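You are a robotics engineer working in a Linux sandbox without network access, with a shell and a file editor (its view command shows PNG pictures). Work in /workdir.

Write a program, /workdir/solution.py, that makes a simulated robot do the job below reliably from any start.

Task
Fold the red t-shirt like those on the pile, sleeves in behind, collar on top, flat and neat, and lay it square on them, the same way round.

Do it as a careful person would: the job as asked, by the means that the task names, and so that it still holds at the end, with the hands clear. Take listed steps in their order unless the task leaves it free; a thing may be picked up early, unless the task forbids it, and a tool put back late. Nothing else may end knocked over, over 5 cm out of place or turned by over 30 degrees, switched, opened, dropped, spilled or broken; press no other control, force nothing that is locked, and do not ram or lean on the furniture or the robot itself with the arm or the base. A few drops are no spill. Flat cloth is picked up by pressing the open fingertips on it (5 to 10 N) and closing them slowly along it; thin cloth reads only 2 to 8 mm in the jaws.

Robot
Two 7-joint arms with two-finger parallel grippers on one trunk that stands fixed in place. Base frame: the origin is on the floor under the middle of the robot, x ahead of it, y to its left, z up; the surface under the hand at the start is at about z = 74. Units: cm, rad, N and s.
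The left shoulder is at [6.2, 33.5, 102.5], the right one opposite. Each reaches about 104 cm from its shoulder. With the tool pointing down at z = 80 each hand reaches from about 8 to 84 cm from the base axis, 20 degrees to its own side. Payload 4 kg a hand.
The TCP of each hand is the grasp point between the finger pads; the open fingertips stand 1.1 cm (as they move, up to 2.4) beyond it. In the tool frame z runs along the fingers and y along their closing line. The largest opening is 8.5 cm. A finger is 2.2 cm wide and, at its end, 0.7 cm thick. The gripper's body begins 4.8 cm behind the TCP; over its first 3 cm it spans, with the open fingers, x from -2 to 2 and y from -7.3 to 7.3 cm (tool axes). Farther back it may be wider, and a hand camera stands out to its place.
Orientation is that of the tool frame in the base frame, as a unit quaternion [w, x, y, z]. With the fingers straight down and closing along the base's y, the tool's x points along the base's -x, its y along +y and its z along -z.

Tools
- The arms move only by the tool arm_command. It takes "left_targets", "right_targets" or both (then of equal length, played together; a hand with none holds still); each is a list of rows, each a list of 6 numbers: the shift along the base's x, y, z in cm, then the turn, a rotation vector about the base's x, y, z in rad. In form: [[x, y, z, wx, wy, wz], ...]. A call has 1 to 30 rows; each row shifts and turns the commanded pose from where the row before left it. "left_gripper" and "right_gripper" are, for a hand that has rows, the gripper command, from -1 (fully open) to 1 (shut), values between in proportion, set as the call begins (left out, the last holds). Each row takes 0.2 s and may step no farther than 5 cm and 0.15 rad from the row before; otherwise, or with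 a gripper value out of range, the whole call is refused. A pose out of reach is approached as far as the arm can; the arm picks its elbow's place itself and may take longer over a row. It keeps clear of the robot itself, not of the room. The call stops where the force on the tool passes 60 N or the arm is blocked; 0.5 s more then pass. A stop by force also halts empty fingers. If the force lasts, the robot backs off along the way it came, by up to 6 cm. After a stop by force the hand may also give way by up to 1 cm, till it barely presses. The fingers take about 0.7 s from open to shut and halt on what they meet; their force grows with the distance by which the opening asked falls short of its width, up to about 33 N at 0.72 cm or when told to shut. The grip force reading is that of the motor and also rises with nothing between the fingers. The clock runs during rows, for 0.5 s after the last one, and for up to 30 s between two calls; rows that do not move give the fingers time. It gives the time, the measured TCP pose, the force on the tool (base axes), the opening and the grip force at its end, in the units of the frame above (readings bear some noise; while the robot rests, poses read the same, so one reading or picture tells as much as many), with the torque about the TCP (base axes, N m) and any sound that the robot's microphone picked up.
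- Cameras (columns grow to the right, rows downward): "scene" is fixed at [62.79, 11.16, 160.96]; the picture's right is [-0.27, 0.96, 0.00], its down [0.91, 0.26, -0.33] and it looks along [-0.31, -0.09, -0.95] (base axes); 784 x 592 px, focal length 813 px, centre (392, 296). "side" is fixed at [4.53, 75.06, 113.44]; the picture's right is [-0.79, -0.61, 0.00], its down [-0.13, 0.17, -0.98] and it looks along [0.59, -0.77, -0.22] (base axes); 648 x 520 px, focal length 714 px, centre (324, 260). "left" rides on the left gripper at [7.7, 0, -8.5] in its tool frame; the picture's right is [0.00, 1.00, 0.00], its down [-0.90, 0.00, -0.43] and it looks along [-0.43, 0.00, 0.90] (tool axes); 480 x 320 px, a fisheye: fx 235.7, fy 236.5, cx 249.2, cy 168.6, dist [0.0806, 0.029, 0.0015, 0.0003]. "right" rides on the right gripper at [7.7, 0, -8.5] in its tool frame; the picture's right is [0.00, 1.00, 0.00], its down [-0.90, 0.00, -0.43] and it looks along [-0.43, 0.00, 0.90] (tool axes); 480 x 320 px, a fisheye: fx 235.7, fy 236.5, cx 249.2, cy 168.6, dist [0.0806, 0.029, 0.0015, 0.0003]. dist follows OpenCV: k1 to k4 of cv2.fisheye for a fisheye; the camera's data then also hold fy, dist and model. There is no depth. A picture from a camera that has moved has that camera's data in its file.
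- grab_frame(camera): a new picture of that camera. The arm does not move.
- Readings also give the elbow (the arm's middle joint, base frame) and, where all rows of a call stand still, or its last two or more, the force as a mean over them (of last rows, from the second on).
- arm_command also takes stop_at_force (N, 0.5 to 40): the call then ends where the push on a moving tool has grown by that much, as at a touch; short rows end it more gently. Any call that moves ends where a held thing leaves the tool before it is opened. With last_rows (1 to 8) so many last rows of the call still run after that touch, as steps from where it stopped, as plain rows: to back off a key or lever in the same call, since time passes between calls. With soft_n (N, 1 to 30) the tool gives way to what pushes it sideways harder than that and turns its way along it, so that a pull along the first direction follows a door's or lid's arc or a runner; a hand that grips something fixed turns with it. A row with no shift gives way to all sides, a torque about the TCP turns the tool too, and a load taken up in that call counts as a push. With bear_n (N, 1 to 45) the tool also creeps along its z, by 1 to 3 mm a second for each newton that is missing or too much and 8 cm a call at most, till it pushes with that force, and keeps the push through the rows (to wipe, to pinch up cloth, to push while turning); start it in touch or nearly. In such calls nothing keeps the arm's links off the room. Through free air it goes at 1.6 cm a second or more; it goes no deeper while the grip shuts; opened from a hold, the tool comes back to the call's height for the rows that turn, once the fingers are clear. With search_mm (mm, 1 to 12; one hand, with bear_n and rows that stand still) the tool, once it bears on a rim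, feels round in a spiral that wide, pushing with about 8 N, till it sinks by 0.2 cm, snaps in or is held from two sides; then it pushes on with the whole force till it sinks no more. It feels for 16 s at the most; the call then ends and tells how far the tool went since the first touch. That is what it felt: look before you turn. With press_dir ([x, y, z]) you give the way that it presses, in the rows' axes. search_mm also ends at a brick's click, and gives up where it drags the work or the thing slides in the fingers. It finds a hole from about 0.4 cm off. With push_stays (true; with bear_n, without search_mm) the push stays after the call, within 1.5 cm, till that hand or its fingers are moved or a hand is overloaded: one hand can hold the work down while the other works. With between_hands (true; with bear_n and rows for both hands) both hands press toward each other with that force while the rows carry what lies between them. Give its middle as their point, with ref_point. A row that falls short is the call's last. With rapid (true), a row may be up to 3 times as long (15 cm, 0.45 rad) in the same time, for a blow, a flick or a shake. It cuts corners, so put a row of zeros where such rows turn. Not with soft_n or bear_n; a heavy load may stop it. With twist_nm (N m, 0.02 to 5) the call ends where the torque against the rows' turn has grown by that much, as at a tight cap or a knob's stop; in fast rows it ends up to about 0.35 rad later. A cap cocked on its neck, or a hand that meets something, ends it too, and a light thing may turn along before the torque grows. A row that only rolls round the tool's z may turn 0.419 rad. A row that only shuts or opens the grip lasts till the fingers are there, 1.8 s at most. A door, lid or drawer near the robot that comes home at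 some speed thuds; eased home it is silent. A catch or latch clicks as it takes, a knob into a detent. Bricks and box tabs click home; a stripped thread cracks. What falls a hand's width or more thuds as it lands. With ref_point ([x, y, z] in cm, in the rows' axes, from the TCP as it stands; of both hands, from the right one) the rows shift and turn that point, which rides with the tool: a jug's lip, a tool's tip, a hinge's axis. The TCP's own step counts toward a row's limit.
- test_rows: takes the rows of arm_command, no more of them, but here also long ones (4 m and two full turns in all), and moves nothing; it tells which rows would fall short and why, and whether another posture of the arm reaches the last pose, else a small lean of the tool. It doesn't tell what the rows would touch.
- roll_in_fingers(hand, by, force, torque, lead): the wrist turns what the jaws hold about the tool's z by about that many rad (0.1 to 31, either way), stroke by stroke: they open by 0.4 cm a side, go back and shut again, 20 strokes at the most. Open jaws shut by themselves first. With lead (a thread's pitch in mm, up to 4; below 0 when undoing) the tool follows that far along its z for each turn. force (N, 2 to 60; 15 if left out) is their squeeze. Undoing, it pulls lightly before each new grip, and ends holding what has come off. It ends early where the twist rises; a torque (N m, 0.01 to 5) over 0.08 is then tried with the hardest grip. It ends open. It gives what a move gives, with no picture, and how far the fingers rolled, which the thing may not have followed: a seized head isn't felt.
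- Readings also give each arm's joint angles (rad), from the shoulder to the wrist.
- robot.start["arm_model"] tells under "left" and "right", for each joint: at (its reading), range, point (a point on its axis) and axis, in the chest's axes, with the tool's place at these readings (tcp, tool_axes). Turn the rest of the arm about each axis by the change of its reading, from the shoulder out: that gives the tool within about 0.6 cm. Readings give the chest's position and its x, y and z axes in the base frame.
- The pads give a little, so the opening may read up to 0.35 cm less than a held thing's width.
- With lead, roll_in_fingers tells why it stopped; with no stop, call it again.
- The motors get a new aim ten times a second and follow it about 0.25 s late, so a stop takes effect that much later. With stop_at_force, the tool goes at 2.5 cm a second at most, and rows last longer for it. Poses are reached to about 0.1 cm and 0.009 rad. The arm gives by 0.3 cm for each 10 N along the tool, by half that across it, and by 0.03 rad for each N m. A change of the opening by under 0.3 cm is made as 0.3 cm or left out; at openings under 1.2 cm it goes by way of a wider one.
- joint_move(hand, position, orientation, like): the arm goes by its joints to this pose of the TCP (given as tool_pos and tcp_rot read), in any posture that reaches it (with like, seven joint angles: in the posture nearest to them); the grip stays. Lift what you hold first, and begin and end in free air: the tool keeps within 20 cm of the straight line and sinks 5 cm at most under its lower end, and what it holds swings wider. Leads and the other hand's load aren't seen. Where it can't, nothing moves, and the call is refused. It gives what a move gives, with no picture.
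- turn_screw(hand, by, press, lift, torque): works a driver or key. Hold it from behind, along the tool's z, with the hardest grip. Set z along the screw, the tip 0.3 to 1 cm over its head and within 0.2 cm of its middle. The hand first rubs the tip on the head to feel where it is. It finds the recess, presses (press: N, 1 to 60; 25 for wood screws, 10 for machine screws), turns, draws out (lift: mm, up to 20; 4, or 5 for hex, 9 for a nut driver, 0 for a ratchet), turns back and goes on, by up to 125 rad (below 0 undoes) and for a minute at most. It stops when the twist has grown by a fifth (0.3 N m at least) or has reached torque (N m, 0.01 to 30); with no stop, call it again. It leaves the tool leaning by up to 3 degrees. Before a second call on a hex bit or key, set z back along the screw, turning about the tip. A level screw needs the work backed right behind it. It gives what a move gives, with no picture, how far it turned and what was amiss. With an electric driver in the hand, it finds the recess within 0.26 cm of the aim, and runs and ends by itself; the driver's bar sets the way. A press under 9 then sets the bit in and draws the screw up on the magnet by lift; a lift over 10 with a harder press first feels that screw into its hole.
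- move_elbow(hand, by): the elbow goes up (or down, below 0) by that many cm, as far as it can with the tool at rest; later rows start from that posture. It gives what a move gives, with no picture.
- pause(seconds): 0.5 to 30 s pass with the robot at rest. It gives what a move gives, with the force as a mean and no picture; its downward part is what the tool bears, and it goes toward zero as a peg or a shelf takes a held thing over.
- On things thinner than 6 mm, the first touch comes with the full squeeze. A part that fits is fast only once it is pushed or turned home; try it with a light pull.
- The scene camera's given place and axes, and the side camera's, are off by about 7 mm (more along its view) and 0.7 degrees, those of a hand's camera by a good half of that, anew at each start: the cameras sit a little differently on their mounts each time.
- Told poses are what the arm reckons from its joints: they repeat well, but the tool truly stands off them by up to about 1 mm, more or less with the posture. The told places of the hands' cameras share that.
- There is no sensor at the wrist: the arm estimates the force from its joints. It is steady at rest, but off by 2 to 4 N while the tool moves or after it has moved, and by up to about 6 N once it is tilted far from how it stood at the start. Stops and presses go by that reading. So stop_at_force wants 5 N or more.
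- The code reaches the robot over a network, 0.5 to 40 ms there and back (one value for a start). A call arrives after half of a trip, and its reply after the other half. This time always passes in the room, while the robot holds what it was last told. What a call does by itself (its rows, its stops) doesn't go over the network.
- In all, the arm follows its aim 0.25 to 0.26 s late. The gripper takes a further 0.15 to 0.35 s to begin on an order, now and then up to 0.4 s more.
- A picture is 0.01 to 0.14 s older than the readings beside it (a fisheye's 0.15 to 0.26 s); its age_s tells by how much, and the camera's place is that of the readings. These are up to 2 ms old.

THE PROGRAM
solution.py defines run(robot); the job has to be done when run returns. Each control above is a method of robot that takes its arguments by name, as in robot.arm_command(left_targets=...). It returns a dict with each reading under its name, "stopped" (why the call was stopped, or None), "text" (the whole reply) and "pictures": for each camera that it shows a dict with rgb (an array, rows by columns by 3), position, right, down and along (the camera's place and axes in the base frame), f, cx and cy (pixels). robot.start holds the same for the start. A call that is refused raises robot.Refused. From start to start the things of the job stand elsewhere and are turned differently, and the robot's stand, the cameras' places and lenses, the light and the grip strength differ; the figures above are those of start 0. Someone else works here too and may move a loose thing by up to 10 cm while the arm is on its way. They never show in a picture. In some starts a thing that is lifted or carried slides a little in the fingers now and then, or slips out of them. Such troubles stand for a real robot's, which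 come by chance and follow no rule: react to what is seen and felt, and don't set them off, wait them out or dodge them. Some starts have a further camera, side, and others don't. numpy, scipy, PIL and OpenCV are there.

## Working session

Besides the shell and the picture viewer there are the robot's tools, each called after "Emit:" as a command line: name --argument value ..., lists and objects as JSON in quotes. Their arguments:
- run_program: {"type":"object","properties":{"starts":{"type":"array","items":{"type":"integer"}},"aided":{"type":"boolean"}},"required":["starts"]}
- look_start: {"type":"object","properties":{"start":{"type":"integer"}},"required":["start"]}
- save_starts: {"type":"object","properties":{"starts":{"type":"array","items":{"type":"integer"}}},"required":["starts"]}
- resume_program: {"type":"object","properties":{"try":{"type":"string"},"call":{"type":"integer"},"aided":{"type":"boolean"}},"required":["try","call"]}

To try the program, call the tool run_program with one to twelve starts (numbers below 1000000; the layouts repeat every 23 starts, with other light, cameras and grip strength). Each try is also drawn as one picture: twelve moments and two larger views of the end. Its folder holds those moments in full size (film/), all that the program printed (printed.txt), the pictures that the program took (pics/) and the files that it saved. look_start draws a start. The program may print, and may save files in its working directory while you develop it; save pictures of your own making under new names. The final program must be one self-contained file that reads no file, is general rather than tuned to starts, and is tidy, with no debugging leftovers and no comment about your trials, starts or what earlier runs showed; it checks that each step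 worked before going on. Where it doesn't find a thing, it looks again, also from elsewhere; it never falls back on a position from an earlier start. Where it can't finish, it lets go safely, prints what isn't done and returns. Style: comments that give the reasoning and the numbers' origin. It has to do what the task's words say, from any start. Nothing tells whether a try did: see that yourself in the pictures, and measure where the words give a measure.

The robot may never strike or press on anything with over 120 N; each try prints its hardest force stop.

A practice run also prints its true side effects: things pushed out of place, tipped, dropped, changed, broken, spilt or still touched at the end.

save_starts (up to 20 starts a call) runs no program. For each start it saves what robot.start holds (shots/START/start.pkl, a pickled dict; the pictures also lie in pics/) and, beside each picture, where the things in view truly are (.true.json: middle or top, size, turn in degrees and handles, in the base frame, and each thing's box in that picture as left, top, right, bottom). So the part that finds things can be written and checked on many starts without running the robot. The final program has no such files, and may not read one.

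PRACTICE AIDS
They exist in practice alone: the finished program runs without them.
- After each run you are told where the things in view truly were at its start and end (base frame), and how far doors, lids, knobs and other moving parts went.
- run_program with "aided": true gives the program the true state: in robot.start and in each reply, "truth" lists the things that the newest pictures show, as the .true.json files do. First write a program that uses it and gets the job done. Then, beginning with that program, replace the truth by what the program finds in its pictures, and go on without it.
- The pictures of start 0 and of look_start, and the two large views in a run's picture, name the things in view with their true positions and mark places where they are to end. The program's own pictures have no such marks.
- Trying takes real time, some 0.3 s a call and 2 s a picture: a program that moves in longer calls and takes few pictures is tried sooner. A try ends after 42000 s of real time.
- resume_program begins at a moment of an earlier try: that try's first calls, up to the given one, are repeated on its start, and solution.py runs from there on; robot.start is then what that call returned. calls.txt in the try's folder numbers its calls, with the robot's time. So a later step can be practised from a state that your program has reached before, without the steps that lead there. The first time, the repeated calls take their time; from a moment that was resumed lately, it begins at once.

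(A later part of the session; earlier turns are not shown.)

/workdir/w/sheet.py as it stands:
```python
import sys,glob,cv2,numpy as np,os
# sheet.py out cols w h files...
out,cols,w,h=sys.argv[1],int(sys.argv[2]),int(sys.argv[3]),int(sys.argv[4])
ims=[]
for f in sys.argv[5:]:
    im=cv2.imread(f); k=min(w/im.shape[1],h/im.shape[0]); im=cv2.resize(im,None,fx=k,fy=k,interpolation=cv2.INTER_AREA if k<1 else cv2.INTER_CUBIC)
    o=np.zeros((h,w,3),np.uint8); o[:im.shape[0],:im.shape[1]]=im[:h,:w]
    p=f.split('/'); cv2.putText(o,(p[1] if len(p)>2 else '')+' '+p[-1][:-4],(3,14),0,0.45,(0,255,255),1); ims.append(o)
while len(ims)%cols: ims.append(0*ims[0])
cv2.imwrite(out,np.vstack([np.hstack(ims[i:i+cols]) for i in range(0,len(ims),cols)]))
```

View /tmp/r1.png

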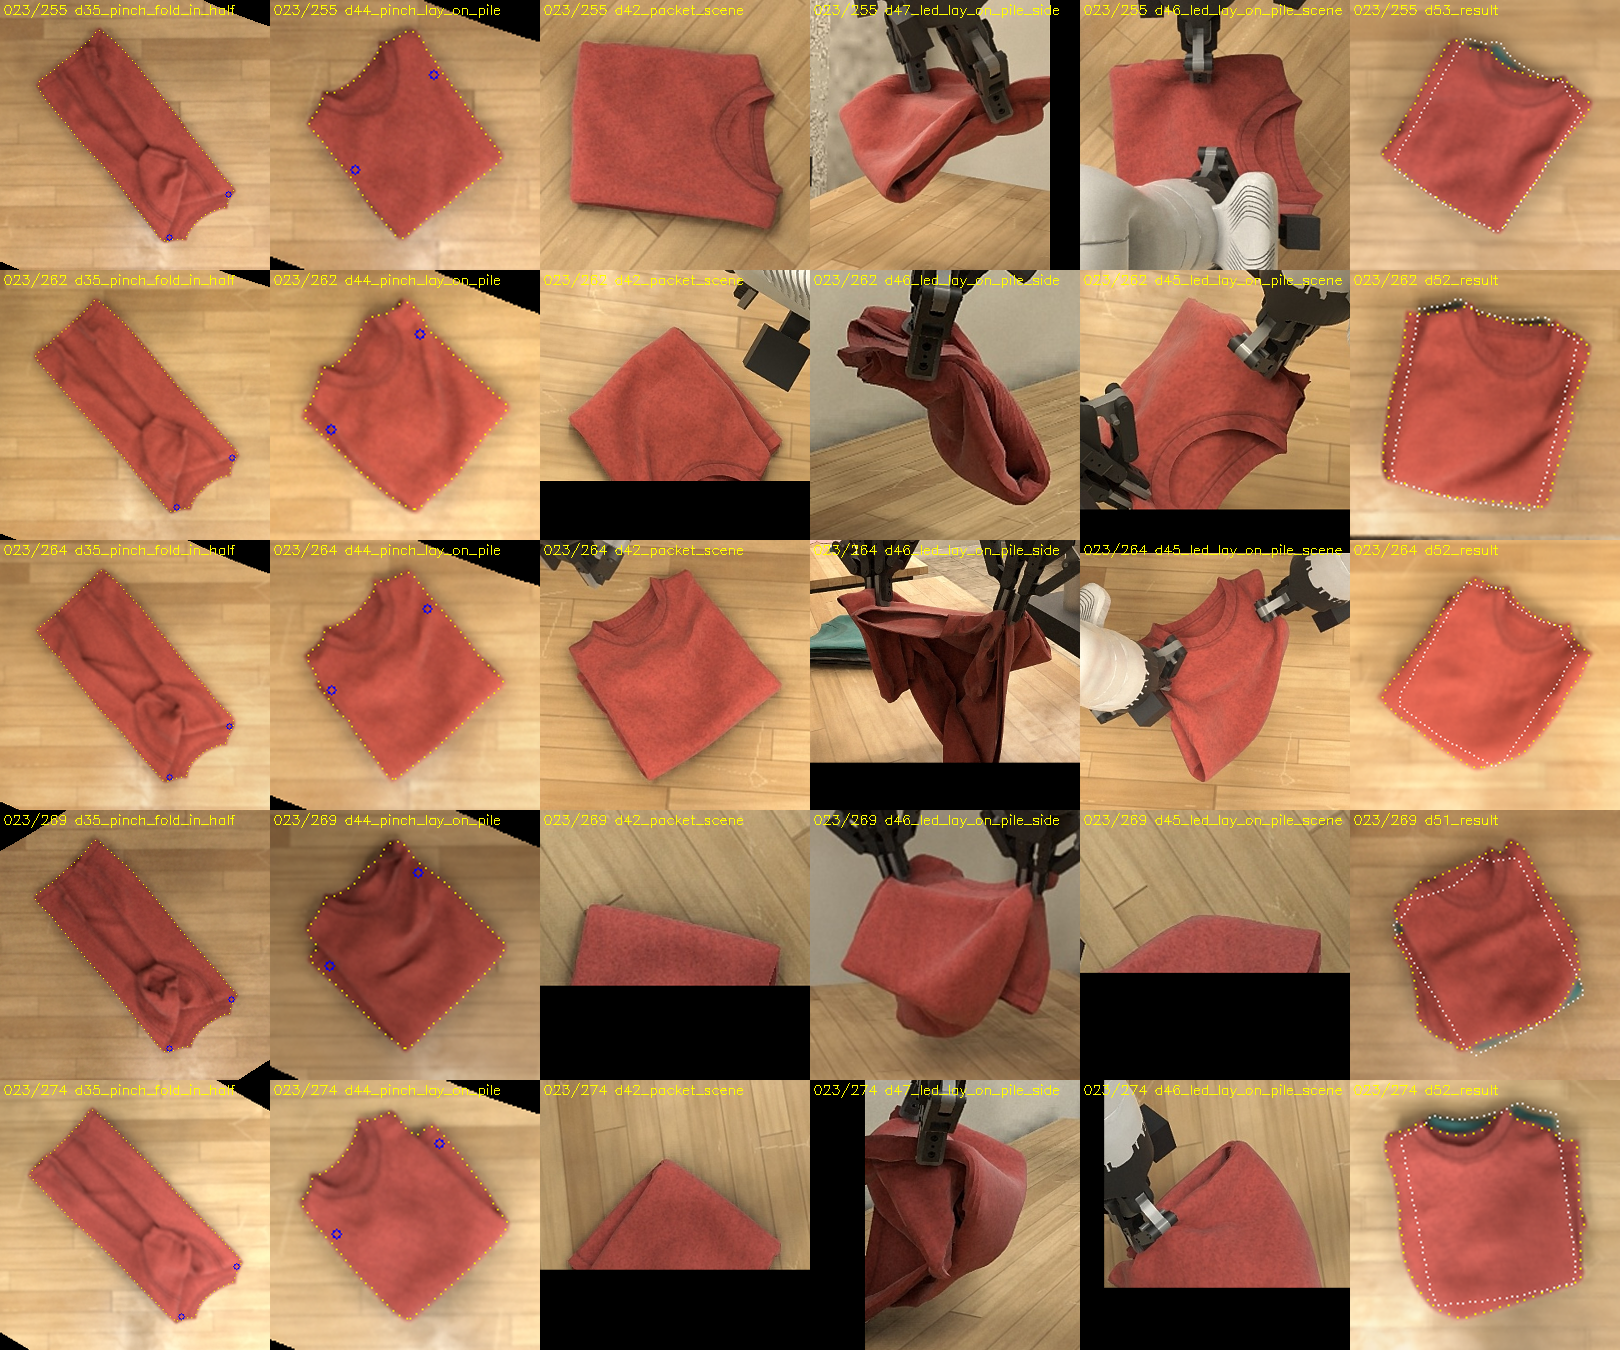

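```bash
cd /workdir; cat > w/h6.py <<'E'
import sys,glob,re,json,numpy as np
arr=lambda l:[np.array(json.loads(x)) for x in re.findall(r'\[[-0-9., ]*\]',l.split('TRUTH')[0])]
for d in sorted(sum([glob.glob('runs/%s_start*'%b) for b in sys.argv[1:]],[])):
    L=open(d+'/log.txt').read().split('\n')
    for i,l in enumerate(L):
        if l.startswith('## fold_in_half'):
            st=arr([x for x in L[:i] if '= place' in x][-1]); j=next((k for k in range(i,len(L)) if L[k].startswith('## put_down') or L[k].startswith('### pat')),len(L))
            seg=L[i:j]; pk=[x for x in seg if '= packet' in x]
            if not pk: continue
            p=arr(pk[0]); sl,sr=st[3],st[4]; w=sl+sr
            sw=[x.split()[-1] for x in seg if '= swing' in x]; n=[len(arr(x)[0]) for x in seg if '= offsets' in x]
            got=[re.findall(r'\(([\d.]+), ',x) for x in seg if x.startswith('   got')]
            res=re.search(r'size (\S+) (\S+) misfit (\S+).* top (\S+)',pk[1]).groups() if len(pk)>1 else ''
            print(d[5:].replace('_start','/'),'strip hem %.1f sh %.1f %.1f asym hem %.1f sh %.1f'%(w[0],w[5],w[4],(sl-sr)[0]/2,(sl-sr)[4]/2),'| packet',(p[1]+p[2]).round(1),'m %.1f'%((p[1]+p[2])[:2].max()-max(w[0],w[4])),'turn %.1f'%(40*(p[0][2]-st[0][2])),'swing',sw,n,got,res)
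E
python3 w/h6.py 022 023
```

```text
022/230 strip hem 19.0 sh 18.1 18.1 asym hem -0.2 sh 0.0 | packet [17.1 19.2 19.6 19.6] m 0.2 turn 0.0 swing ['-0.37'] [3, 9] [['0.28', '0.28'], ['0.52', '0.44']] ('22.77', '20.33', '0.36', '81.2')
022/231 strip hem 17.5 sh 18.2 17.8 asym hem 0.3 sh -0.1 | packet [18.6 18.3 18.1 17.5] m 0.8 turn -4.4 swing ['1.71'] [5, 10] [['0.21', '0.21'], ['0.44', '0.47']] ('21.15', '22.05', '0.61', '82.8')
022/231 strip hem 17.9 sh 18.8 17.7 asym hem 0.1 sh 0.0 | packet [18.2 17.9 18.1 18.2] m 0.3 turn 0.0 swing ['0.49'] [5, 10] [['0.21', '0.29'], ['0.65', '0.44']] ('22.2', '19.37', '0.19', '82.1')
022/233 strip hem 18.4 sh 17.5 17.4 asym hem -0.1 sh -0.1 | packet [18.2 18.8 18.5 18.5] m 0.4 turn 1.2 swing ['-0.15'] [10, 10] [['0.2', '0.33'], ['0.63', '0.63']] ('22.6', '19.2', '0.21', '81.4')
022/235 strip hem 17.8 sh 17.0 17.2 asym hem -0.1 sh -0.4 | packet [15.8 19.3 19.4 18.8] m 1.5 turn 2.4 swing ['3.22'] [9, 9] [['0.41', '0.17'], ['0.36', '0.36'], ['0.77', '0.84']] ('23.64', '19.78', '0.33', '81.8')
022/237 strip hem 18.2 sh 16.8 16.8 asym hem -0.1 sh 0.1 | packet [17.5 18.3 18.5 17.3] m 0.1 turn -3.6 swing ['-1.07'] [1, 7] [['0.3', '0.3'], ['0.55', '0.55']] ('22.44', '19.01', '0.24', '82.1')
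022/238 strip hem 18.0 sh 18.0 17.9 asym hem 0.3 sh -0.1 | packet [19.  19.3 19.2 18.7] m 1.3 turn -2.4 swing ['-0.7'] [9, 10] [['0.21', '0.21'], ['0.56', '0.53']] ('21.41', '20.23', '0.22', '82.0')
022/240 strip hem 17.7 sh 17.2 17.4 asym hem -0.2 sh 0.0 | packet [17.8 18.1 18.5 17.8] m 0.4 turn 3.6 swing [] [] [['0.2', '0.4'], ['0.6', '0.6']] ('21.37', '19.36', '0.21', '82.1')
022/242 strip hem 18.4 sh 18.0 17.9 asym hem 0.1 sh 0.1 | packet [18.3 19.3 19.5 19.6] m 0.9 turn 0.4 swing ['0.72'] [8, 10] [['0.33', '0.18'], ['0.55', '0.63']] ('22.97', '20.29', '0.24', '81.5')
022/243 strip hem 19.0 sh 18.8 18.6 asym hem 0.0 sh 0.1 | packet [18.8 18.9 18.8 18.9] m -0.1 turn -5.2 swing ['-0.86'] [10, 10] [['0.23', '0.32'], ['0.59', '0.72']] ('22.4', '20.05', '0.19', '81.9')
022/245 strip hem 17.7 sh 18.0 18.0 asym hem 0.0 sh -0.1 | packet [17.9 18.7 18.8 18.6] m 0.7 turn 1.2 swing ['-0.19'] [10, 10] [['0.19', '0.29'], ['0.64', '0.56']] ('22.14', '19.41', '0.25', '82.0')
022/249 strip hem 17.3 sh 16.7 17.6 asym hem 0.2 sh -0.4 | packet [15.9 17.5 17.7 17.8] m -0.1 turn 2.0 swing ['0.23'] [3, 10] [['0.36', '0.31'], ['0.68', '0.44']] ('22.17', '19.1', '0.26', '81.5')
022/250 strip hem 17.4 sh 17.6 17.1 asym hem 0.3 sh -0.1 | packet [16.  17.9 17.8 17.9] m 0.5 turn 0.0 swing ['-0.91'] [10, 10] [['0.28', '0.32'], ['0.66', '0.53']] ('22.31', '18.45', '0.23', '81.9')
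023/254 strip hem 18.0 sh 19.5 18.2 asym hem 0.1 sh 0.0 | packet [18.5 18.1 18.1 17.9] m 0.3 turn 2.4 swing ['1.91'] [2, 10] [['0.44', '0.36'], ['0.76', '0.56']] ('22.3', '19.54', '0.22', '81.7')
023/255 strip hem 17.9 sh 17.7 17.9 asym hem 0.2 sh 0.0 | packet [19.  18.7 18.6 18.4] m 1.1 turn -1.2 swing ['0.29'] [10, 10] [['0.2', '0.2'], ['0.72', '0.4'], ['0.76']] ('22.05', '19.99', '0.38', '83.1')
023/257 strip hem 19.0 sh 19.0 18.7 asym hem 0.3 sh 0.0 | packet [18.  18.7 18.9 19.4] m -0.3 turn 0.4 swing ['-1.38'] [10, 10] [['0.16', '0.29'], ['0.6', '0.47']] ('22.69', '20.11', '0.24', '81.9')
023/259 strip hem 18.2 sh 17.8 17.8 asym hem 0.2 sh 0.0 | packet [18.2 18.7 18.5 18.3] m 0.5 turn 0.4 swing ['-0.43'] [10, 10] [['0.15', '0.4'], ['0.44', '0.51']] ('22.48', '19.12', '0.21', '82.0')
023/262 strip hem 17.5 sh 18.0 17.8 asym hem -0.1 sh 0.2 | packet [19.8 19.1 19.  18.6] m 2.0 turn 4.0 swing ['-3.63'] [2, 6] [['0.04', '0.48'], ['0.59', '0.48']] ('21.1', '20.55', '0.2', '82.8')
023/262 strip hem 18.0 sh 17.8 17.7 asym hem -0.1 sh 0.0 | packet [16.9 18.8 18.9 18.9] m 0.8 turn 0.8 swing ['-1.3'] [1, 9] [['0.29', '0.33'], ['0.64', '0.77']] ('22.45', '19.69', '0.29', '81.9')
023/264 strip hem 19.1 sh 19.3 19.4 asym hem 0.0 sh 0.1 | packet [19.1 20.  19.8 20.4] m 0.6 turn 0.0 swing ['-0.06'] [10, 10] [['0.32', '0.32'], ['0.61', '0.44']] ('23.87', '21.12', '0.33', '82.5')
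023/267 strip hem 17.1 sh 18.8 17.9 asym hem -0.6 sh 0.2 | packet [18.4 17.7 18.  17.8] m 0.5 turn 1.6 swing ['-0.49'] [9, 7] [['0.17', '0.4']] 
023/269 strip hem 17.7 sh 18.9 18.7 asym hem 0.5 sh 0.2 | packet [19.1 19.2 19.4 19.2] m 0.5 turn 4.0 swing ['1.5'] [2, 4] [['0.33', '0.35'], ['0.59', '0.55']] ('22.36', '22.1', '0.61', '83.2')
023/270 strip hem 17.8 sh 17.5 17.7 asym hem 0.4 sh -0.2 | packet [17.8 18.6 18.8 18. ] m 0.8 turn -2.8 swing ['-0.73'] [1, 9] [['0.24', '0.24'], ['0.49', '0.57']] ('21.8', '19.2', '0.24', '81.6')
023/271 strip hem 18.5 sh 17.5 17.8 asym hem -0.1 sh 0.1 | packet [18.4 18.4 18.6 18.7] m -0.1 turn 5.2 swing ['-0.6'] [7, 10] [['0.15', '0.34'], ['0.72', '0.57']] ('22.04', '19.57', '0.22', '82.1')
023/274 strip hem 18.3 sh 17.9 18.0 asym hem 0.0 sh 0.1 | packet [17.5 20.2 20.4 19.5] m 1.9 turn -2.0 swing ['-1.04'] [2, 5] [['0.2', '0.4'], ['0.56', '0.26'], ['0.4']] ('22.6', '21.62', '0.59', '83.2')
023/275 strip hem 19.0 sh 18.1 18.1 asym hem 0.1 sh -0.0 | packet [19.3 19.6 19.6 19.2] m 0.6 turn -2.4 swing ['-1.25'] [3, 10] [['0.24', '0.36'], ['0.68', '0.6']] ('21.08', '20.75', '0.25', '81.8')
```

```bash
cd /workdir; sed -n '/## fold_in_half/,/## lay_on_pile/p' runs/023_start264/log.txt | cut -c1-330; python3 w/sheet.py /tmp/r1.png 3 530 400 runs/023_start264/d3[6-9]* runs/023_start264/d4[235-9]*.jpg runs/023_start264/d5[034]*.jpg
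```

```text
## fold_in_half t 223.8 real 4219
choice 12 1.06
pinch left [40.34, 3.0] 6.99 right [50.72, -9.32] 6.99
  t=226.3 dt=2.5 rows=8 real=7  L [39.83,3.02,86.22] F[0.6,-0.1,0.7] w=3.8 g=0.2 J[0.3,0.5,-0.5,2.0,0.5,0.6,-0.4] E[26,27,139] R [50.38,-9.26,85.98] F[1.7,0.9,0.5] w=3.76 g=0.1 J[0.3,0.7,-0.1,1.6,-0.2,0.9,-1.2] E[31,-26,135]
  t=227.7 dt=1.4 rows=4 real=24  L [39.9,2.98,76.61] F[-1.2,0.7,9.4] w=3.84 g=1.1 J[0.6,0.7,-0.3,2.0,0.7,0.3,-0.6] E[29,20,135] R [50.49,-9.27,76.59] F[-2.0,-0.3,11.6] w=3.88 g=1.4 J[0.3,0.8,-0.1,1.6,-0.2,0.7,-1.1] E[36,-25,131]
  t=229.0 dt=1.3 rows=1 real=61  L [40.1,2.88,76.82] F[1.8,0.8,11.3] w=0.32 g=27.9 J[0.5,0.7,-0.3,2.0,0.7,0.3,-0.6] E[29,20,135] R [50.74,-9.05,76.76] F[1.9,2.3,13.3] w=0.32 g=27.9 J[0.3,0.8,-0.1,1.6,-0.2,0.7,-1.1] E[36,-25,131]
   got (0.32, 27.9, 0.21) (0.32, 27.9, 0.21)
   = offsets [0, 2, 4, 6, 8, 10, 12, 14, 16, 18] [-0.05, 0.05, 0.15, 0.3, 0.2, 0.25, 0.35, 0.45, 0.5, 0.45]
  t=231.3 dt=2.3 rows=5 real=182  L [30.81,-4.8,77.94] F[1.0,0.1,-0.4] w=0.32 g=27.7 J[0.9,0.7,-0.2,2.0,0.7,0.4,-0.8] E[23,14,136] R [41.38,-17.14,77.78] F[1.6,-0.2,0.7] w=0.29 g=27.6 J[0.1,0.7,-0.2,2.0,-0.2,0.5,-1.0] E[32,-30,136]
   led TRUTH c[[72.2, 25.8, 75.6], [78.1, 19.5, 75.3], [49.7, 2.4, 76.5], [52.7, -0.8, 76.8]] n[45.2, -4.2, 74.6] open 0.54 top 77.5
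   = offsets [0, 2, 4, 6, 8, 10, 12, 14, 16, 18] [-0.15, 0.0, -0.0, 0.2, 0.2, 0.15, 0.05, 0.2, 0.3, 0.25]
   = swing -0.06
  t=234.6 dt=3.3 rows=13 real=243  L [62.44,21.84,78.89] F[0.4,-1.2,-0.6] w=0.32 g=27.6 J[-0.2,0.9,-0.6,1.5,0.5,0.7,0.3] E[38,41,128] R [72.17,8.89,79.07] F[-0.8,-0.5,2.8] w=0.29 g=27.2 J[0.4,1.2,-0.1,0.7,-0.2,0.9,-1.2] E[42,-17,118]
   led TRUTH c[[63.1, 17.7, 75.6], [68.9, 11.5, 75.2], [40.3, -5.4, 76.5], [43.2, -8.7, 76.8]] n[35.9, -12.0, 75.6] open 0.54 top 77.5
  t=236.0 dt=1.4 rows=1 real=102  L [62.41,21.85,78.94] F[0.4,-0.5,-1.3] w=3.0 g=0.0 J[-0.2,0.9,-0.6,1.5,0.5,0.7,0.3] E[38,41,129] R [72.12,8.82,78.81] F[-0.5,-1.0,1.1] w=2.96 g=0.1 J[0.4,1.2,-0.1,0.7,-0.2,0.9,-1.2] E[42,-17,118]
  t=238.3 dt=2.3 rows=5 real=78  L [63.95,23.17,89.85] F[0.5,-0.8,-0.5] w=3.0 g=0.1 J[-0.3,0.8,-0.7,1.4,0.4,1.0,0.4] E[34,42,132] R [73.3,9.91,89.65] F[1.6,0.2,1.0] w=3.0 g=0.1 J[0.4,1.0,-0.1,0.7,-0.2,0.9,-1.3] E[39,-18,124]
  t=242.3 dt=4.0 rows=17 real=17  L [48.98,45.4,98.28] F[0.4,-1.8,-0.5] w=3.0 g=0.0 J[-0.6,0.4,-0.5,1.6,0.2,1.2,0.1] E[20,44,141] R [57.78,-45.13,105.1] F[-1.3,1.3,-0.8] w=2.96 g=0.1 J[-0.6,0.6,-0.7,1.1,0.3,1.5,1.4] E[26,-48,137]
  t=244.2 dt=1.9 rows=3 real=7  L [48.94,45.41,98.37] F[0.6,-1.7,-1.2] w=3.0 g=0.1 J[-0.6,0.4,-0.5,1.6,0.2,1.2,0.1] E[20,44,141] R [58.83,-39.83,105.08] F[0.1,-0.1,0.2] w=2.96 g=0.0 J[-0.6,0.6,-0.7,1.1,0.2,1.5,1.4] E[26,-47,136]
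  t=249.0 dt=4.8 rows=21 real=20  L [48.95,45.41,98.37] F[0.8,-1.0,-1.5] w=3.0 g=0.0 J[-0.6,0.4,-0.5,1.6,0.2,1.2,0.1] E[20,44,141] R [58.23,-23.83,105.11] F[0.8,-0.4,1.6] w=2.96 g=0.2 J[0.2,0.6,0.0,1.1,0.1,1.5,-1.7] E[27,-28,138]
  t=250.1 dt=1.1 rows=3 real=5  L [48.95,45.41,98.37] F[0.7,-0.9,-1.7] w=3.0 g=0.0 J[-0.6,0.4,-0.5,1.6,0.2,1.2,0.1] E[20,44,141] R [59.1,-29.17,105.03] F[0.9,0.6,0.2] w=2.96 g=0.1 J[0.2,0.5,0.0,1.1,0.2,1.5,-1.6] E[28,-29,138]
pile [60.13, -34.7, -0.56] 21.72 18.09 misfit 0.16 err [-0.14, -0.09] -0.34
  t=253.4 dt=3.3 rows=11 real=13  L [54.18,13.77,114.29] F[-0.2,0.5,-0.8] w=3.0 g=0.1 J[0.0,0.5,-0.7,1.0,0.3,1.6,-0.2] E[24,33,140] R [48.95,-45.27,98.13] F[-0.2,0.0,-1.1] w=3.0 g=0.0 J[-0.5,0.4,-0.3,1.6,0.1,1.2,0.2] E[20,-41,141]
shirt area 426.68 TRUTH c[[63.8, 18.5, 74.8], [69.9, 12.3, 74.8], [61.6, 13.2, 74.9], [64.3, 9.3, 74.6]] n[70.5, 16.8, 74.2] open 0.31 top 77.5
   = packet [61.92, 10.71, 0.71] size 22.54 20.6 misfit 0.27 edges [9.2, 10.0, 9.9, 10.4] [9.9, 10.0, 9.9, 10.0] TRUTH c[[63.8, 18.5, 74.8], [69.9, 12.3, 74.8], [61.6, 13.2, 74.9], [64.3, 9.3, 74.6]] n[70.5, 16.8, 74.2] open 0.31 top 77.5
## lay_on_pile t 253.4 real 5017
```

View /tmp/r1.png

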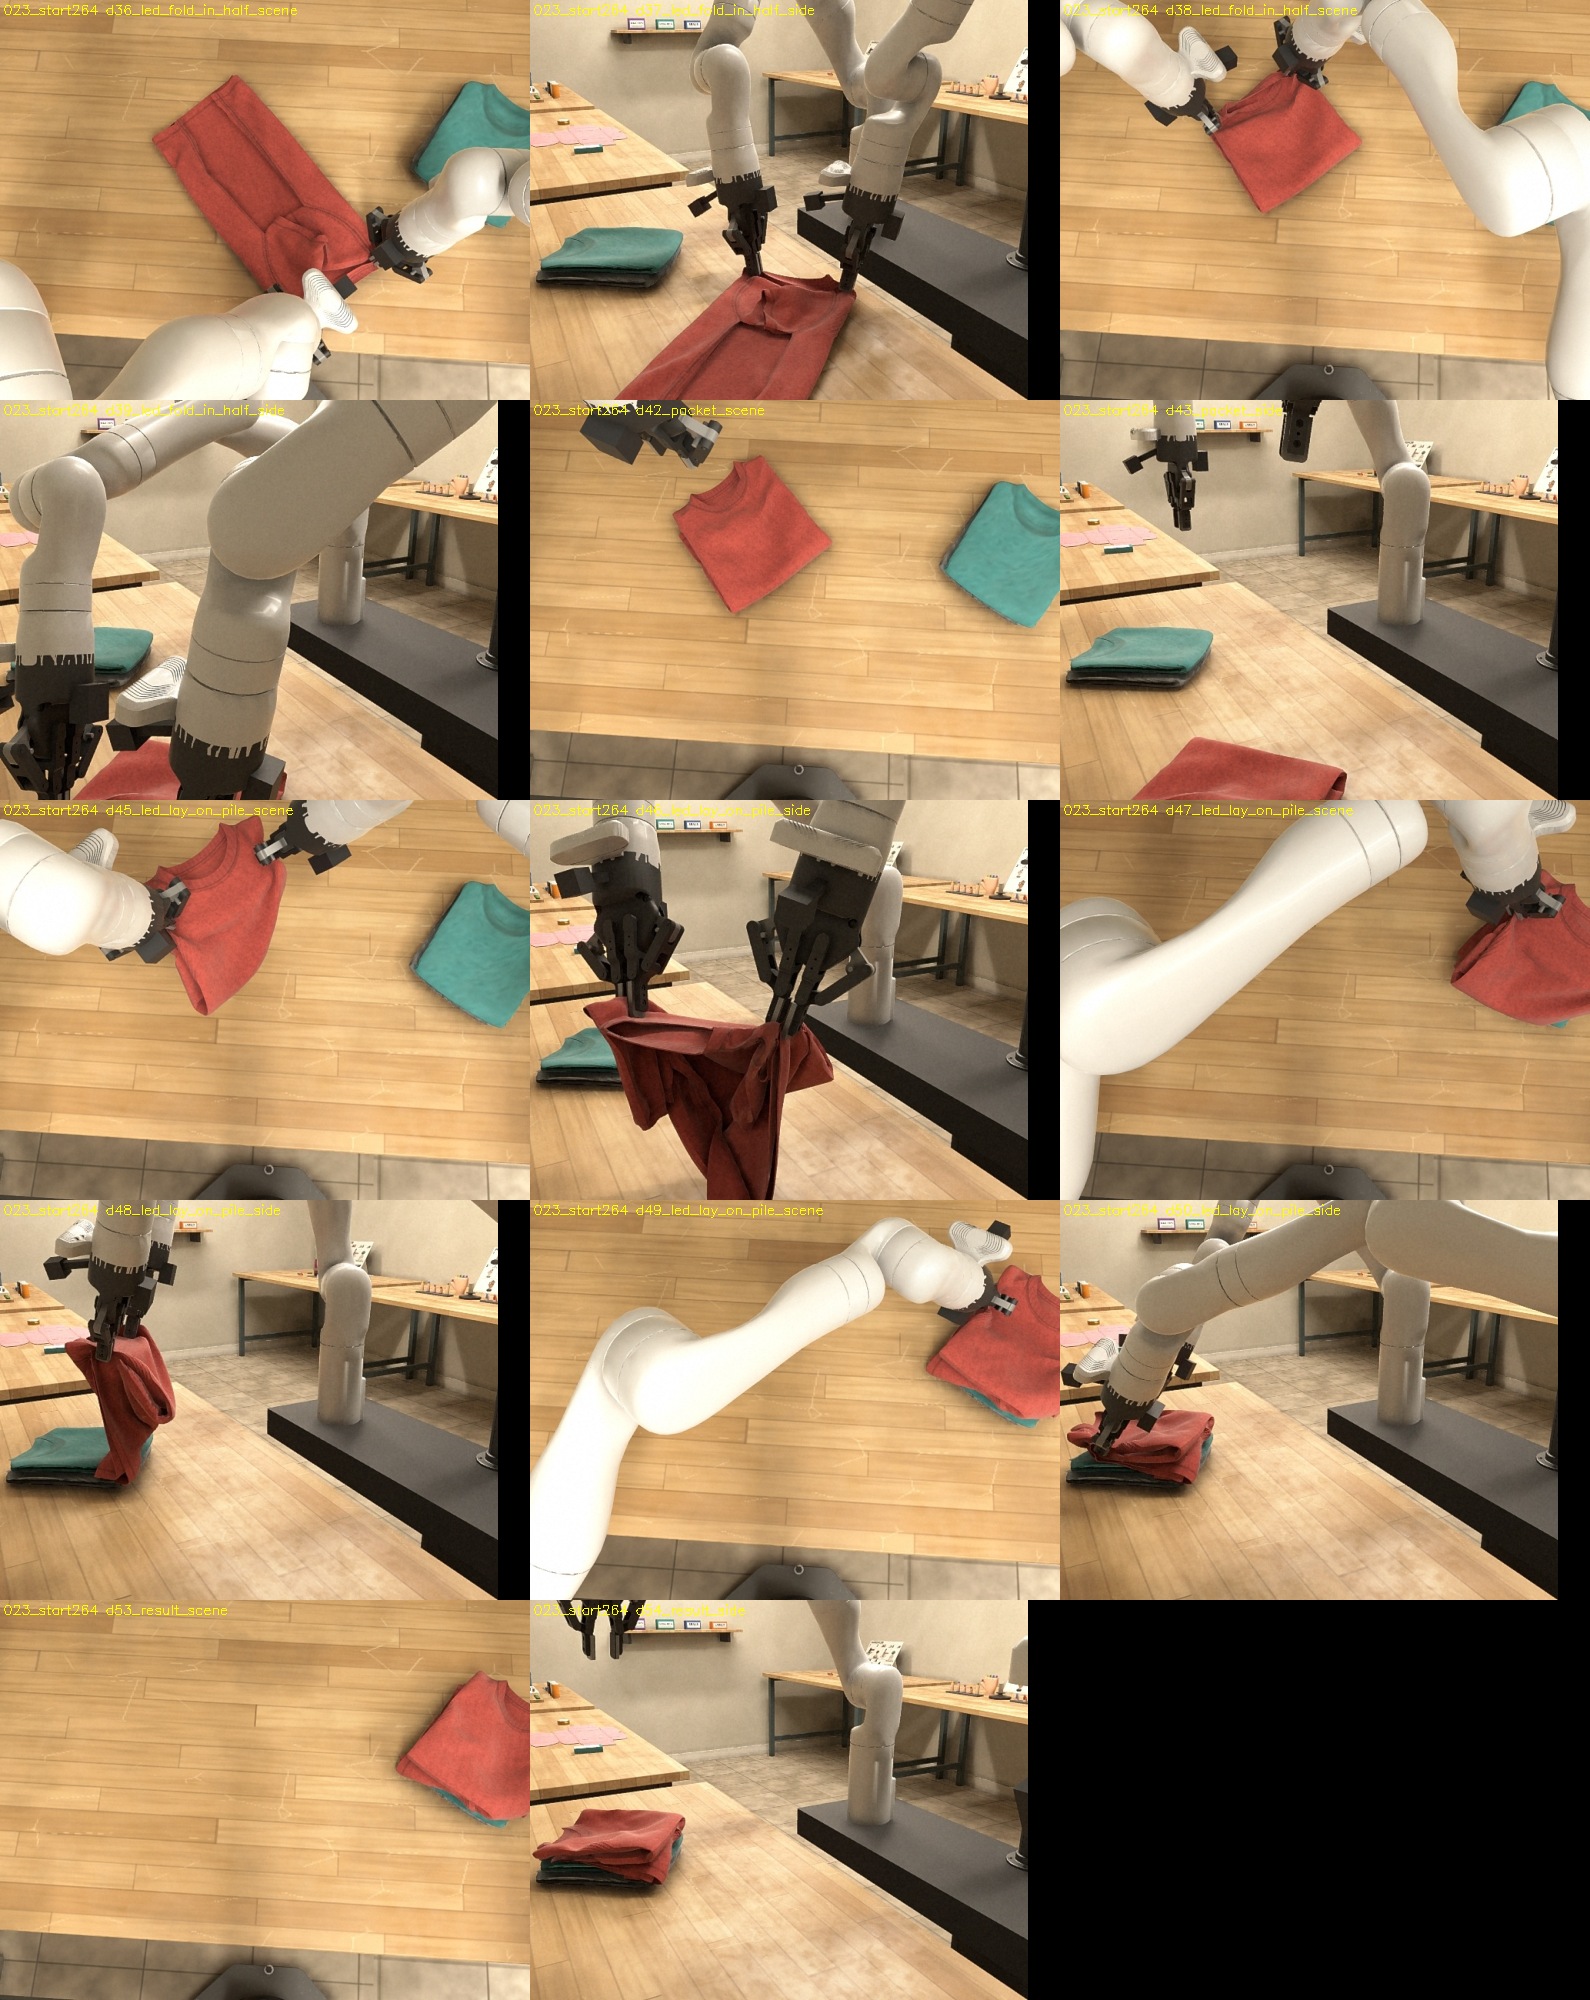

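```bash
cd /workdir; cat > w/h7.py <<'E'
import sys,glob,re,json,numpy as np
for d in sorted(sum([glob.glob('runs/%s_start*'%b) for b in sys.argv[1:]],[])):
    L=open(d+'/log.txt').read().split('\n')
    for i,l in enumerate(L):
        if l.startswith('## lay_on_pile'):
            j=next((k for k in range(i+1,len(L)) if L[k].startswith('## ')),len(L)); seg=L[i:j]
            g=[k for k,x in enumerate(seg) if x.startswith('   got')]
            if not g: continue
            ts=[x for x in seg[g[-1]:] if x.startswith('  t=')][:3]
            first=[x for x in seg[:g[0]] if x.startswith('  t=')][-2:]
            led=[x for x in seg if x.startswith('   led')]
            c=json.loads(re.search(r'c(\[\[.*?\]\])',led[1])[1]) if len(led)>1 else [[0,0,0]]*2
            print(d[5:].replace('_start','/'),'Fz',[[json.loads(f)[2] for f in re.findall(r'F(\[.*?\])',x)] for x in first],[re.findall(r'\(([\d.]+), [\d.]+, ([\d.]+)',seg[k]) for k in g],'->',[re.findall(r'w=(\S+)',x) for x in ts[:2]],'hem z',c[0][2],c[1][2])
E
python3 w/h7.py 020 021 022 023 | tr -d "'"
```

```text
020/70 Fz [[9.7, 5.8], [14.2, 8.4]] [[(0.43, 0.28), (0.59, 0.52)]] -> [[0.43, 0.59], [0.39, 0.59]] hem z 94.4 93.9
020/71 Fz [[7.7, 7.3], [13.9, 11.2]] [[(0.7, 0.28), (0.9, 0.37)]] -> [[0.64, 0.7], [0.64, 0.7]] hem z 80.6 91.6
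020/73 Fz [[7.4, 5.6], [10.8, 8.0]] [[(0.56, 0.28), (0.48, 0.63)]] -> [[0.56, 0.48], [0.52, 0.48]] hem z 94.7 93.9
020/78 Fz [[8.0, 4.9], [9.7, 8.0]] [[(0.44, 0.28), (0.44, 0.54)]] -> [[0.41, 0.44], [0.41, 0.44]] hem z 94.7 94.5
020/79 Fz [[9.6, 2.9], [14.5, 7.3]] [[(0.73, 0.28), (0.73, 0.36)]] -> [[0.65, 0.68], [0.65, 0.68]] hem z 94.2 94.7
020/83 Fz [[6.7, 7.8], [10.0, 10.2]] [[(1.01, 0.28), (0.57, 0.46)]] -> [[0.84, 0.57], [0.8, 0.57]] hem z 94.7 95.0
020/85 Fz [[9.9, 3.3], [11.0, 5.4]] [[(0.43, 0.28), (0.51, 0.44)]] -> [[0.43, 0.47], [0.43, 0.47]] hem z 94.8 94.4
020/91 Fz [[6.2, 6.0], [7.9, 7.8]] [[(0.43, 0.28), (0.6, 0.5)]] -> [[0.41, 0.55], [0.41, 0.55]] hem z 93.6 94.4
021/100 Fz [[4.3, 6.1], [7.9, 9.0]] [[(0.51, 0.28), (0.59, 0.49)]] -> [[0.51, 0.55], [0.51, 0.55]] hem z 95.3 95.0
021/104 Fz [[3.5, 3.6], [6.2, 8.7]] [[(0.53, 0.38), (0.65, 0.28)]] -> [[0.48, 0.6], [0.48, 0.6]] hem z 95.1 95.8
021/105 Fz [[4.4, 6.8], [7.3, 11.0]] [[(0.51, 0.52), (0.61, 0.28)]] -> [[0.47, 0.51], [0.47, 0.51]] hem z 94.8 95.2
021/107 Fz [[12.0, 5.1], [17.8, 7.6]] [[(0.48, 0.28), (0.32, 0.4)]] -> [[0.43, 0.32], [0.41, 0.32]] hem z 90.9 80.5
021/134 Fz [[10.2, 4.3], [15.3, 7.0]] [[(0.77, 0.28), (0.51, 0.49)]] -> [[0.64, 0.51], [0.64, 0.51]] hem z 94.8 95.1
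021/92 Fz [[9.8, 3.9], [15.5, 5.5]] [[(0.35, 0.28), (0.35, 0.47)]] -> [[0.35, 0.35], [0.33, 0.35]] hem z 92.6 74.6
021/97 Fz [[6.5, 7.7], [9.8, 10.8]] [[(0.79, 0.28), (0.65, 0.41)]] -> [[0.72, 0.49], [0.72, 0.43]] hem z 93.6 94.7
021/98 Fz [[8.5, 5.5], [12.6, 9.2]] [[(0.59, 0.28), (0.73, 0.46)]] -> [[0.57, 0.65], [0.57, 0.65]] hem z 94.8 94.8
021/99 Fz [[2.9, 7.1], [7.6, 10.3]] [[(0.39, 0.28), (0.51, 0.47)]] -> [[0.39, 0.48], [0.39, 0.48]] hem z 74.2 92.4
021/99 Fz [[0.8, 6.7], [4.8, 10.2]] [[(0.57, 0.28), (0.48, 0.44)]] -> [[0.57, 0.45], [0.57, 0.45]] hem z 95.2 95.0
022/230 Fz [[13.1, 5.6], [16.7, 7.9]] [[(0.52, 0.28), (0.44, 0.46)]] -> [[0.48, 0.44], [0.48, 0.44]] hem z 94.5 94.7
022/231 Fz [[11.1, 4.4], [12.9, 6.2]] [[(0.44, 0.28), (0.47, 0.47)]] -> [[0.44, 0.47], [0.44, 0.47]] hem z 74.2 91.1
022/231 Fz [[8.4, 2.8], [11.5, 7.8]] [[(0.65, 0.28), (0.44, 0.52)]] -> [[0.6, 0.44], [0.6, 0.44]] hem z 95.4 94.4
022/233 Fz [[7.3, 4.5], [13.8, 8.5]] [[(0.63, 0.28), (0.63, 0.36)]] -> [[0.59, 0.59], [0.59, 0.59]] hem z 94.9 94.8
022/235 Fz [[10.4, 5.2], [15.6, 6.3]] [[(0.36, 0.28), (0.36, 0.32)], [(0.77, 0.28), (0.84, 0.32)]] -> [[0.72, 0.84], [0.67, 0.77]] hem z 94.1 94.5
022/237 Fz [[3.3, 5.7], [9.6, 8.6]] [[(0.55, 0.28), (0.55, 0.4)]] -> [[0.52, 0.52], [0.52, 0.52]] hem z 95.1 94.6
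022/238 Fz [[7.5, 3.9], [12.2, 6.6]] [[(0.56, 0.28), (0.53, 0.38)]] -> [[0.56, 0.53], [0.53, 0.53]] hem z 95.1 94.9
022/240 Fz [[10.3, 7.0], [12.2, 10.3]] [[(0.6, 0.28), (0.6, 0.49)]] -> [[0.6, 0.55], [0.55, 0.55]] hem z 95.9 95.2
022/242 Fz [[3.5, 8.8], [9.7, 9.8]] [[(0.55, 0.36), (0.63, 0.28)]] -> [[0.52, 0.59], [0.52, 0.59]] hem z 94.6 94.8
022/243 Fz [[4.2, 8.4], [6.2, 12.4]] [[(0.59, 0.57), (0.72, 0.28)]] -> [[0.52, 0.65], [0.52, 0.65]] hem z 94.3 94.9
022/245 Fz [[9.1, 6.3], [12.8, 9.0]] [[(0.64, 0.28), (0.56, 0.43)]] -> [[0.61, 0.56], [0.56, 0.56]] hem z 95.1 94.8
022/249 Fz [[5.9, 6.1], [9.2, 7.7]] [[(0.68, 0.28), (0.44, 0.59)]] -> [[0.57, 0.39], [0.57, 0.39]] hem z 94.7 94.7
022/250 Fz [[5.7, 6.0], [11.6, 9.4]] [[(0.66, 0.28), (0.53, 0.43)]] -> [[0.63, 0.49], [0.63, 0.49]] hem z 95.1 94.9
023/254 Fz [[12.0, 6.0], [13.7, 8.2]] [[(0.76, 0.28), (0.56, 0.52)]] -> [[0.64, 0.52], [0.64, 0.52]] hem z 94.5 94.4
023/255 Fz [[8.5, 9.7], [9.6, 7.8]] [[(0.72, 0.28), (0.4, 0.43)], [(0.76, 0.43)]] -> [[0.68, 0.68], [0.65, 0.65]] hem z 93.8 94.3
023/257 Fz [[5.7, 5.5], [10.4, 7.6]] [[(0.6, 0.28), (0.47, 0.54)]] -> [[0.6, 0.47], [0.6, 0.47]] hem z 95.2 95.0
023/259 Fz [[8.9, 7.7], [12.5, 8.9]] [[(0.44, 0.28), (0.51, 0.41)]] -> [[0.4, 0.47], [0.4, 0.47]] hem z 94.0 95.1
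023/262 Fz [[8.3, 4.9], [8.1, 8.3]] [[(0.59, 0.28), (0.48, 0.59)]] -> [[0.59, 0.48], [0.55, 0.44]] hem z 95.6 94.5
023/262 Fz [[5.2, 5.0], [10.4, 8.3]] [[(0.64, 0.28), (0.77, 0.49)]] -> [[0.59, 0.73], [0.55, 0.73]] hem z 94.8 94.5
023/264 Fz [[8.5, 7.5], [12.0, 8.6]] [[(0.61, 0.28), (0.44, 0.38)]] -> [[0.55, 0.44], [0.51, 0.44]] hem z 92.7 74.1
023/269 Fz [[10.1, 7.7], [10.7, 7.9]] [[(0.59, 0.28), (0.55, 0.4)]] -> [[0.55, 0.55], [0.53, 0.53]] hem z 93.6 80.5
023/270 Fz [[8.5, 8.2], [10.7, 9.4]] [[(0.49, 0.28), (0.57, 0.37)]] -> [[0.49, 0.51], [0.49, 0.51]] hem z 95.2 94.6
023/271 Fz [[7.8, 7.6], [11.4, 9.6]] [[(0.72, 0.28), (0.57, 0.56)]] -> [[0.65, 0.53], [0.65, 0.53]] hem z 95.2 94.4
023/274 Fz [[8.0, 6.6], [9.6, 7.9]] [[(0.56, 0.28), (0.26, 0.43)], [(0.4, 0.41)]] -> [[0.56, 0.4], [0.56, 0.4]] hem z 74.2 91.9
023/275 Fz [[5.0, 7.8], [7.4, 11.8]] [[(0.68, 0.28), (0.6, 0.44)]] -> [[0.6, 0.55], [0.6, 0.55]] hem z 95.4 94.6
```

```bash
cd /workdir/w; grep -n -i -E "scoop" *.py | grep -v "^c_job\|^old1\|^old9" | cut -c1-260 | head -70; ls -d ../runs/*/ | cut -c9-11 | uniq -c | tr '\n' ' '
```

```text
old3_c_job.py:19:SCOOP = 0.6
old3_c_job.py:289:    def pinch(self, grips, opening=PINCH_OPENING, roll=0.0, apart=0.0, scoop=0.0, level=0.0, hover=8.0, later=0.0):
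old3_c_job.py:293:        table while the inner one stands on the cloth. With scoop = 1 only the outer one travels.
old3_c_job.py:304:        shifts = {h: opening / 2 * np.r_[scoop * unit(inward), -0.5 * np.sin(roll), 0, 0, 0] for h, (_, inward) in grips.items()}
old3_c_job.py:307:            self.arms.move({h: [self.arms.aim[h] + share * shifts[h] for share in ((0.4, 0.8, 1) if scoop else (0,))]
old3_c_job.py:658:        self.pinch({hand: (placed(place, ((outer + inner) / 2, 0)), place[2] + np.pi)}, outer - inner, roll=0.14, scoop=SCOOP, level=-0.25, hover=10, later=0.5 * later)
old3_c_job.py:687:                   opening, roll=0.28, scoop=SCOOP, level=-0.35, hover=10, later=0.7 * wrap(pile[2] - place[2]))
old4_c_job.py:152:SCOOP = 0.4
old4_c_job.py:320:    def pinch(self, grips, opening=PINCH_OPENING, roll=0.0, apart=0.0, scoop=0.0, level=0.0, later=None):
old4_c_job.py:324:        table while the inner one stands on the cloth. With scoop = 1 only the outer one travels.
old4_c_job.py:332:            shifts[hand] = opening / 2 * np.r_[scoop * unit(inward), -0.5 * np.sin(roll), 0, 0, 0]
old4_c_job.py:342:            shares = (0.4, 0.8, 1, 1, 1) if scoop else (0,)
old4_c_job.py:695:        self.pinch(grips, SIDE_OPENING, roll=SIDE_ROLL, scoop=SCOOP, level=-0.35,
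old5_c_job.py:178:SCOOP = 0.4
old5_c_job.py:351:    def pinch(self, grips, opening=PINCH_OPENING, roll=0.0, apart=0.0, scoop=0.0, level=0.0, later=None):
old5_c_job.py:355:        table while the inner one stands on the cloth. With scoop = 1 only the outer one travels.
old5_c_job.py:363:            shifts[hand] = opening / 2 * np.r_[scoop * unit(inward), -0.5 * np.sin(roll), 0, 0, 0]
old5_c_job.py:374:            shares = (0.4, 0.8, 1, 1, 1) if scoop else (0,)
old5_c_job.py:732:        self.pinch(grips, SIDE_OPENING, roll=SIDE_ROLL, scoop=SCOOP, level=-0.35,
old6_c_job.py:178:SCOOP = 0.4
old6_c_job.py:351:    def pinch(self, grips, opening=PINCH_OPENING, roll=0.0, apart=0.0, scoop=0.0, level=0.0, later=None):
old6_c_job.py:355:        table while the inner one stands on the cloth. With scoop = 1 only the outer one travels.
old6_c_job.py:363:            shifts[hand] = opening / 2 * np.r_[scoop * unit(inward), -0.5 * np.sin(roll), 0, 0, 0]
old6_c_job.py:374:            shares = (0.4, 0.8, 1, 1, 1) if scoop else (0,)
old6_c_job.py:732:        self.pinch(grips, SIDE_OPENING, roll=SIDE_ROLL, scoop=SCOOP, level=-0.35,
old7_c_job.py:17:HALF_SCOOP = 0.0
old7_c_job.py:23:SCOOP = 0.4
old7_c_job.py:195:    def pinch(self, grips, opening=PINCH_OPENING, roll=0.0, apart=0.0, scoop=0.0, level=0.0, later=None):
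old7_c_job.py:199:        table while the inner one stands on the cloth. With scoop = 1 only the outer one travels.
old7_c_job.py:207:            shifts[hand] = opening / 2 * np.r_[scoop * unit(inward), -0.5 * np.sin(roll), 0, 0, 0]
old7_c_job.py:218:            shares = (0.4, 0.8, 1, 1, 1) if scoop else (0,)
old7_c_job.py:563:        self.pinch(grips, HALF_OPENING, roll=HALF_ROLL, apart=0.2, scoop=HALF_SCOOP, level=HALF_LEVEL,
old7_c_job.py:570:            travel = 2 * (crease - seen_from(place, xy)[0]) - (1 + HALF_SCOOP) * HALF_OPENING / 2
old7_c_job.py:607:        self.pinch(grips, SIDE_OPENING, roll=SIDE_ROLL, scoop=SCOOP, level=-0.35,
old8_c_job.py:187:    def pinch(self, grips, opening=PINCH_OPENING, roll=0.0, apart=0.0, scoop=0.0, level=0.0, later=None):
old8_c_job.py:191:        table while the inner one stands on the cloth. With scoop = 1 only the outer one travels.
old8_c_job.py:199:            shifts[hand] = opening / 2 * np.r_[scoop * unit(inward), -0.5 * np.sin(roll), 0, 0, 0]
old8_c_job.py:210:            shares = (0.4, 0.8, 1, 1, 1) if scoop else (0,)
old8_c_job.py:589:        # The outer finger stands on the table 0.7 cm beside the edge and scoops all layers up.
old8_c_job.py:590:        self.pinch(grips, 4.0, roll=PACKET_ROLL, scoop=0.4, level=-0.35, later=dict.fromkeys(HANDS, 0.7 * wrap(target[2] - place[2])))
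x_b6.py:2:VARIANTS={0:dict(TRANSFER='sides',SCOOP=0.3,BITE=3.0),
x_b6.py:3:1:dict(TRANSFER='sides',SCOOP=0.0,BITE=3.0,SPREAD_V=14.5,CUFF_AT=2.0,PAT=True),
x_b6.py:4:4:dict(TRANSFER='sides',SCOOP=0.6,BITE=2.6,SPREAD_V=10.5,CUFF_ARC=0.9,HALF_ARC=8.0),
x_b6.py:5:5:dict(SINGLE=True,TRANSFER='sides',SCOOP=0.3,BITE=2.2,SPREAD_LIFT=22.0,CUFF_ARC=0.45,OVERSHOOT=0.5),
x_b6.py:6:2:dict(SCOOP=0.6),
x_b6.py:7:11:dict(SCOOP=0.0,BITE=3.2,SPREAD_V=14.5,CUFF_ARC=0.9),
x_b6.py:8:12:dict(SINGLE=True,SCOOP=1.0,SPREAD_V=10.5,CUFF_AT=2.0,OVERSHOOT=0.5),
x_b6.py:9:13:dict(SCOOP=0.6,BITE=3.5,SPREAD_LIFT=13.0,HALF_ARC=8.0),
x_b6.py:10:22:dict(SCOOP=0.3,SPREAD_LIFT=22.0,CUFF_ARC=0.45,HEM_SLACK=2.0,CUFF_SLACK=1.5,PAT=True),
x_b6.py:11:14:dict(SCOOP=0.6,SPREAD_V=14.5,SPREAD_LIFT=13.0,WIPE=5.0,OVERSHOOT=0.5,HALF_ARC=2.5),
x_b6.py:12:19:dict(SCOOP=1.0,BITE=2.0,CUFF_ARC=0.9,CUFF_AT=2.0,HEM_SLACK=2.0,CUFF_SLACK=1.5),
x_b6.py:13:3:dict(SCOOP=0.0,BITE=2.6,SPREAD_V=16.0,WIPE=2.5,OVERSHOOT=0.5)}
x_b7.py:3:19:dict(_B,PITCH=0.5),10:dict(_B,SIDE_OPENING=3.4,SCOOP=0.2,CUFF_AT=-12.0),22:dict(_C,PITCH=0.0),11:dict(_C,PITCH=0.0),
x_b7.py:4:2:dict(_D),4:dict(_D,SIDE_OPENING=4.6,SCOOP=0.6),12:dict(_E,CUFF_ARC=0.55),0:dict(_E,SIDE_OPENING=3.4,SCOOP=0.2)}
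x_b8.py:1:_B=dict(SIDE_OPENING=4.6,SCOOP=0.6); _C=dict(SIDE_OPENING=4.2,SCOOP=0.8)
x_b9.py:13:_B=dict(SIDE_OPENING=4.6,SCOOP=0.6); _C=dict(SIDE_OPENING=4.2,SCOOP=0.8); _S=dict(HALF_SCOOP=0.8,HALF_OPENING=3.6)
      1 003       4 004       4 005      12 006      12 008      11 009      12 010      12 011      12 012       1 013       1 014      12 015      12 017       1 018      12 019      12 020      12 021      12 022      12 023 
```

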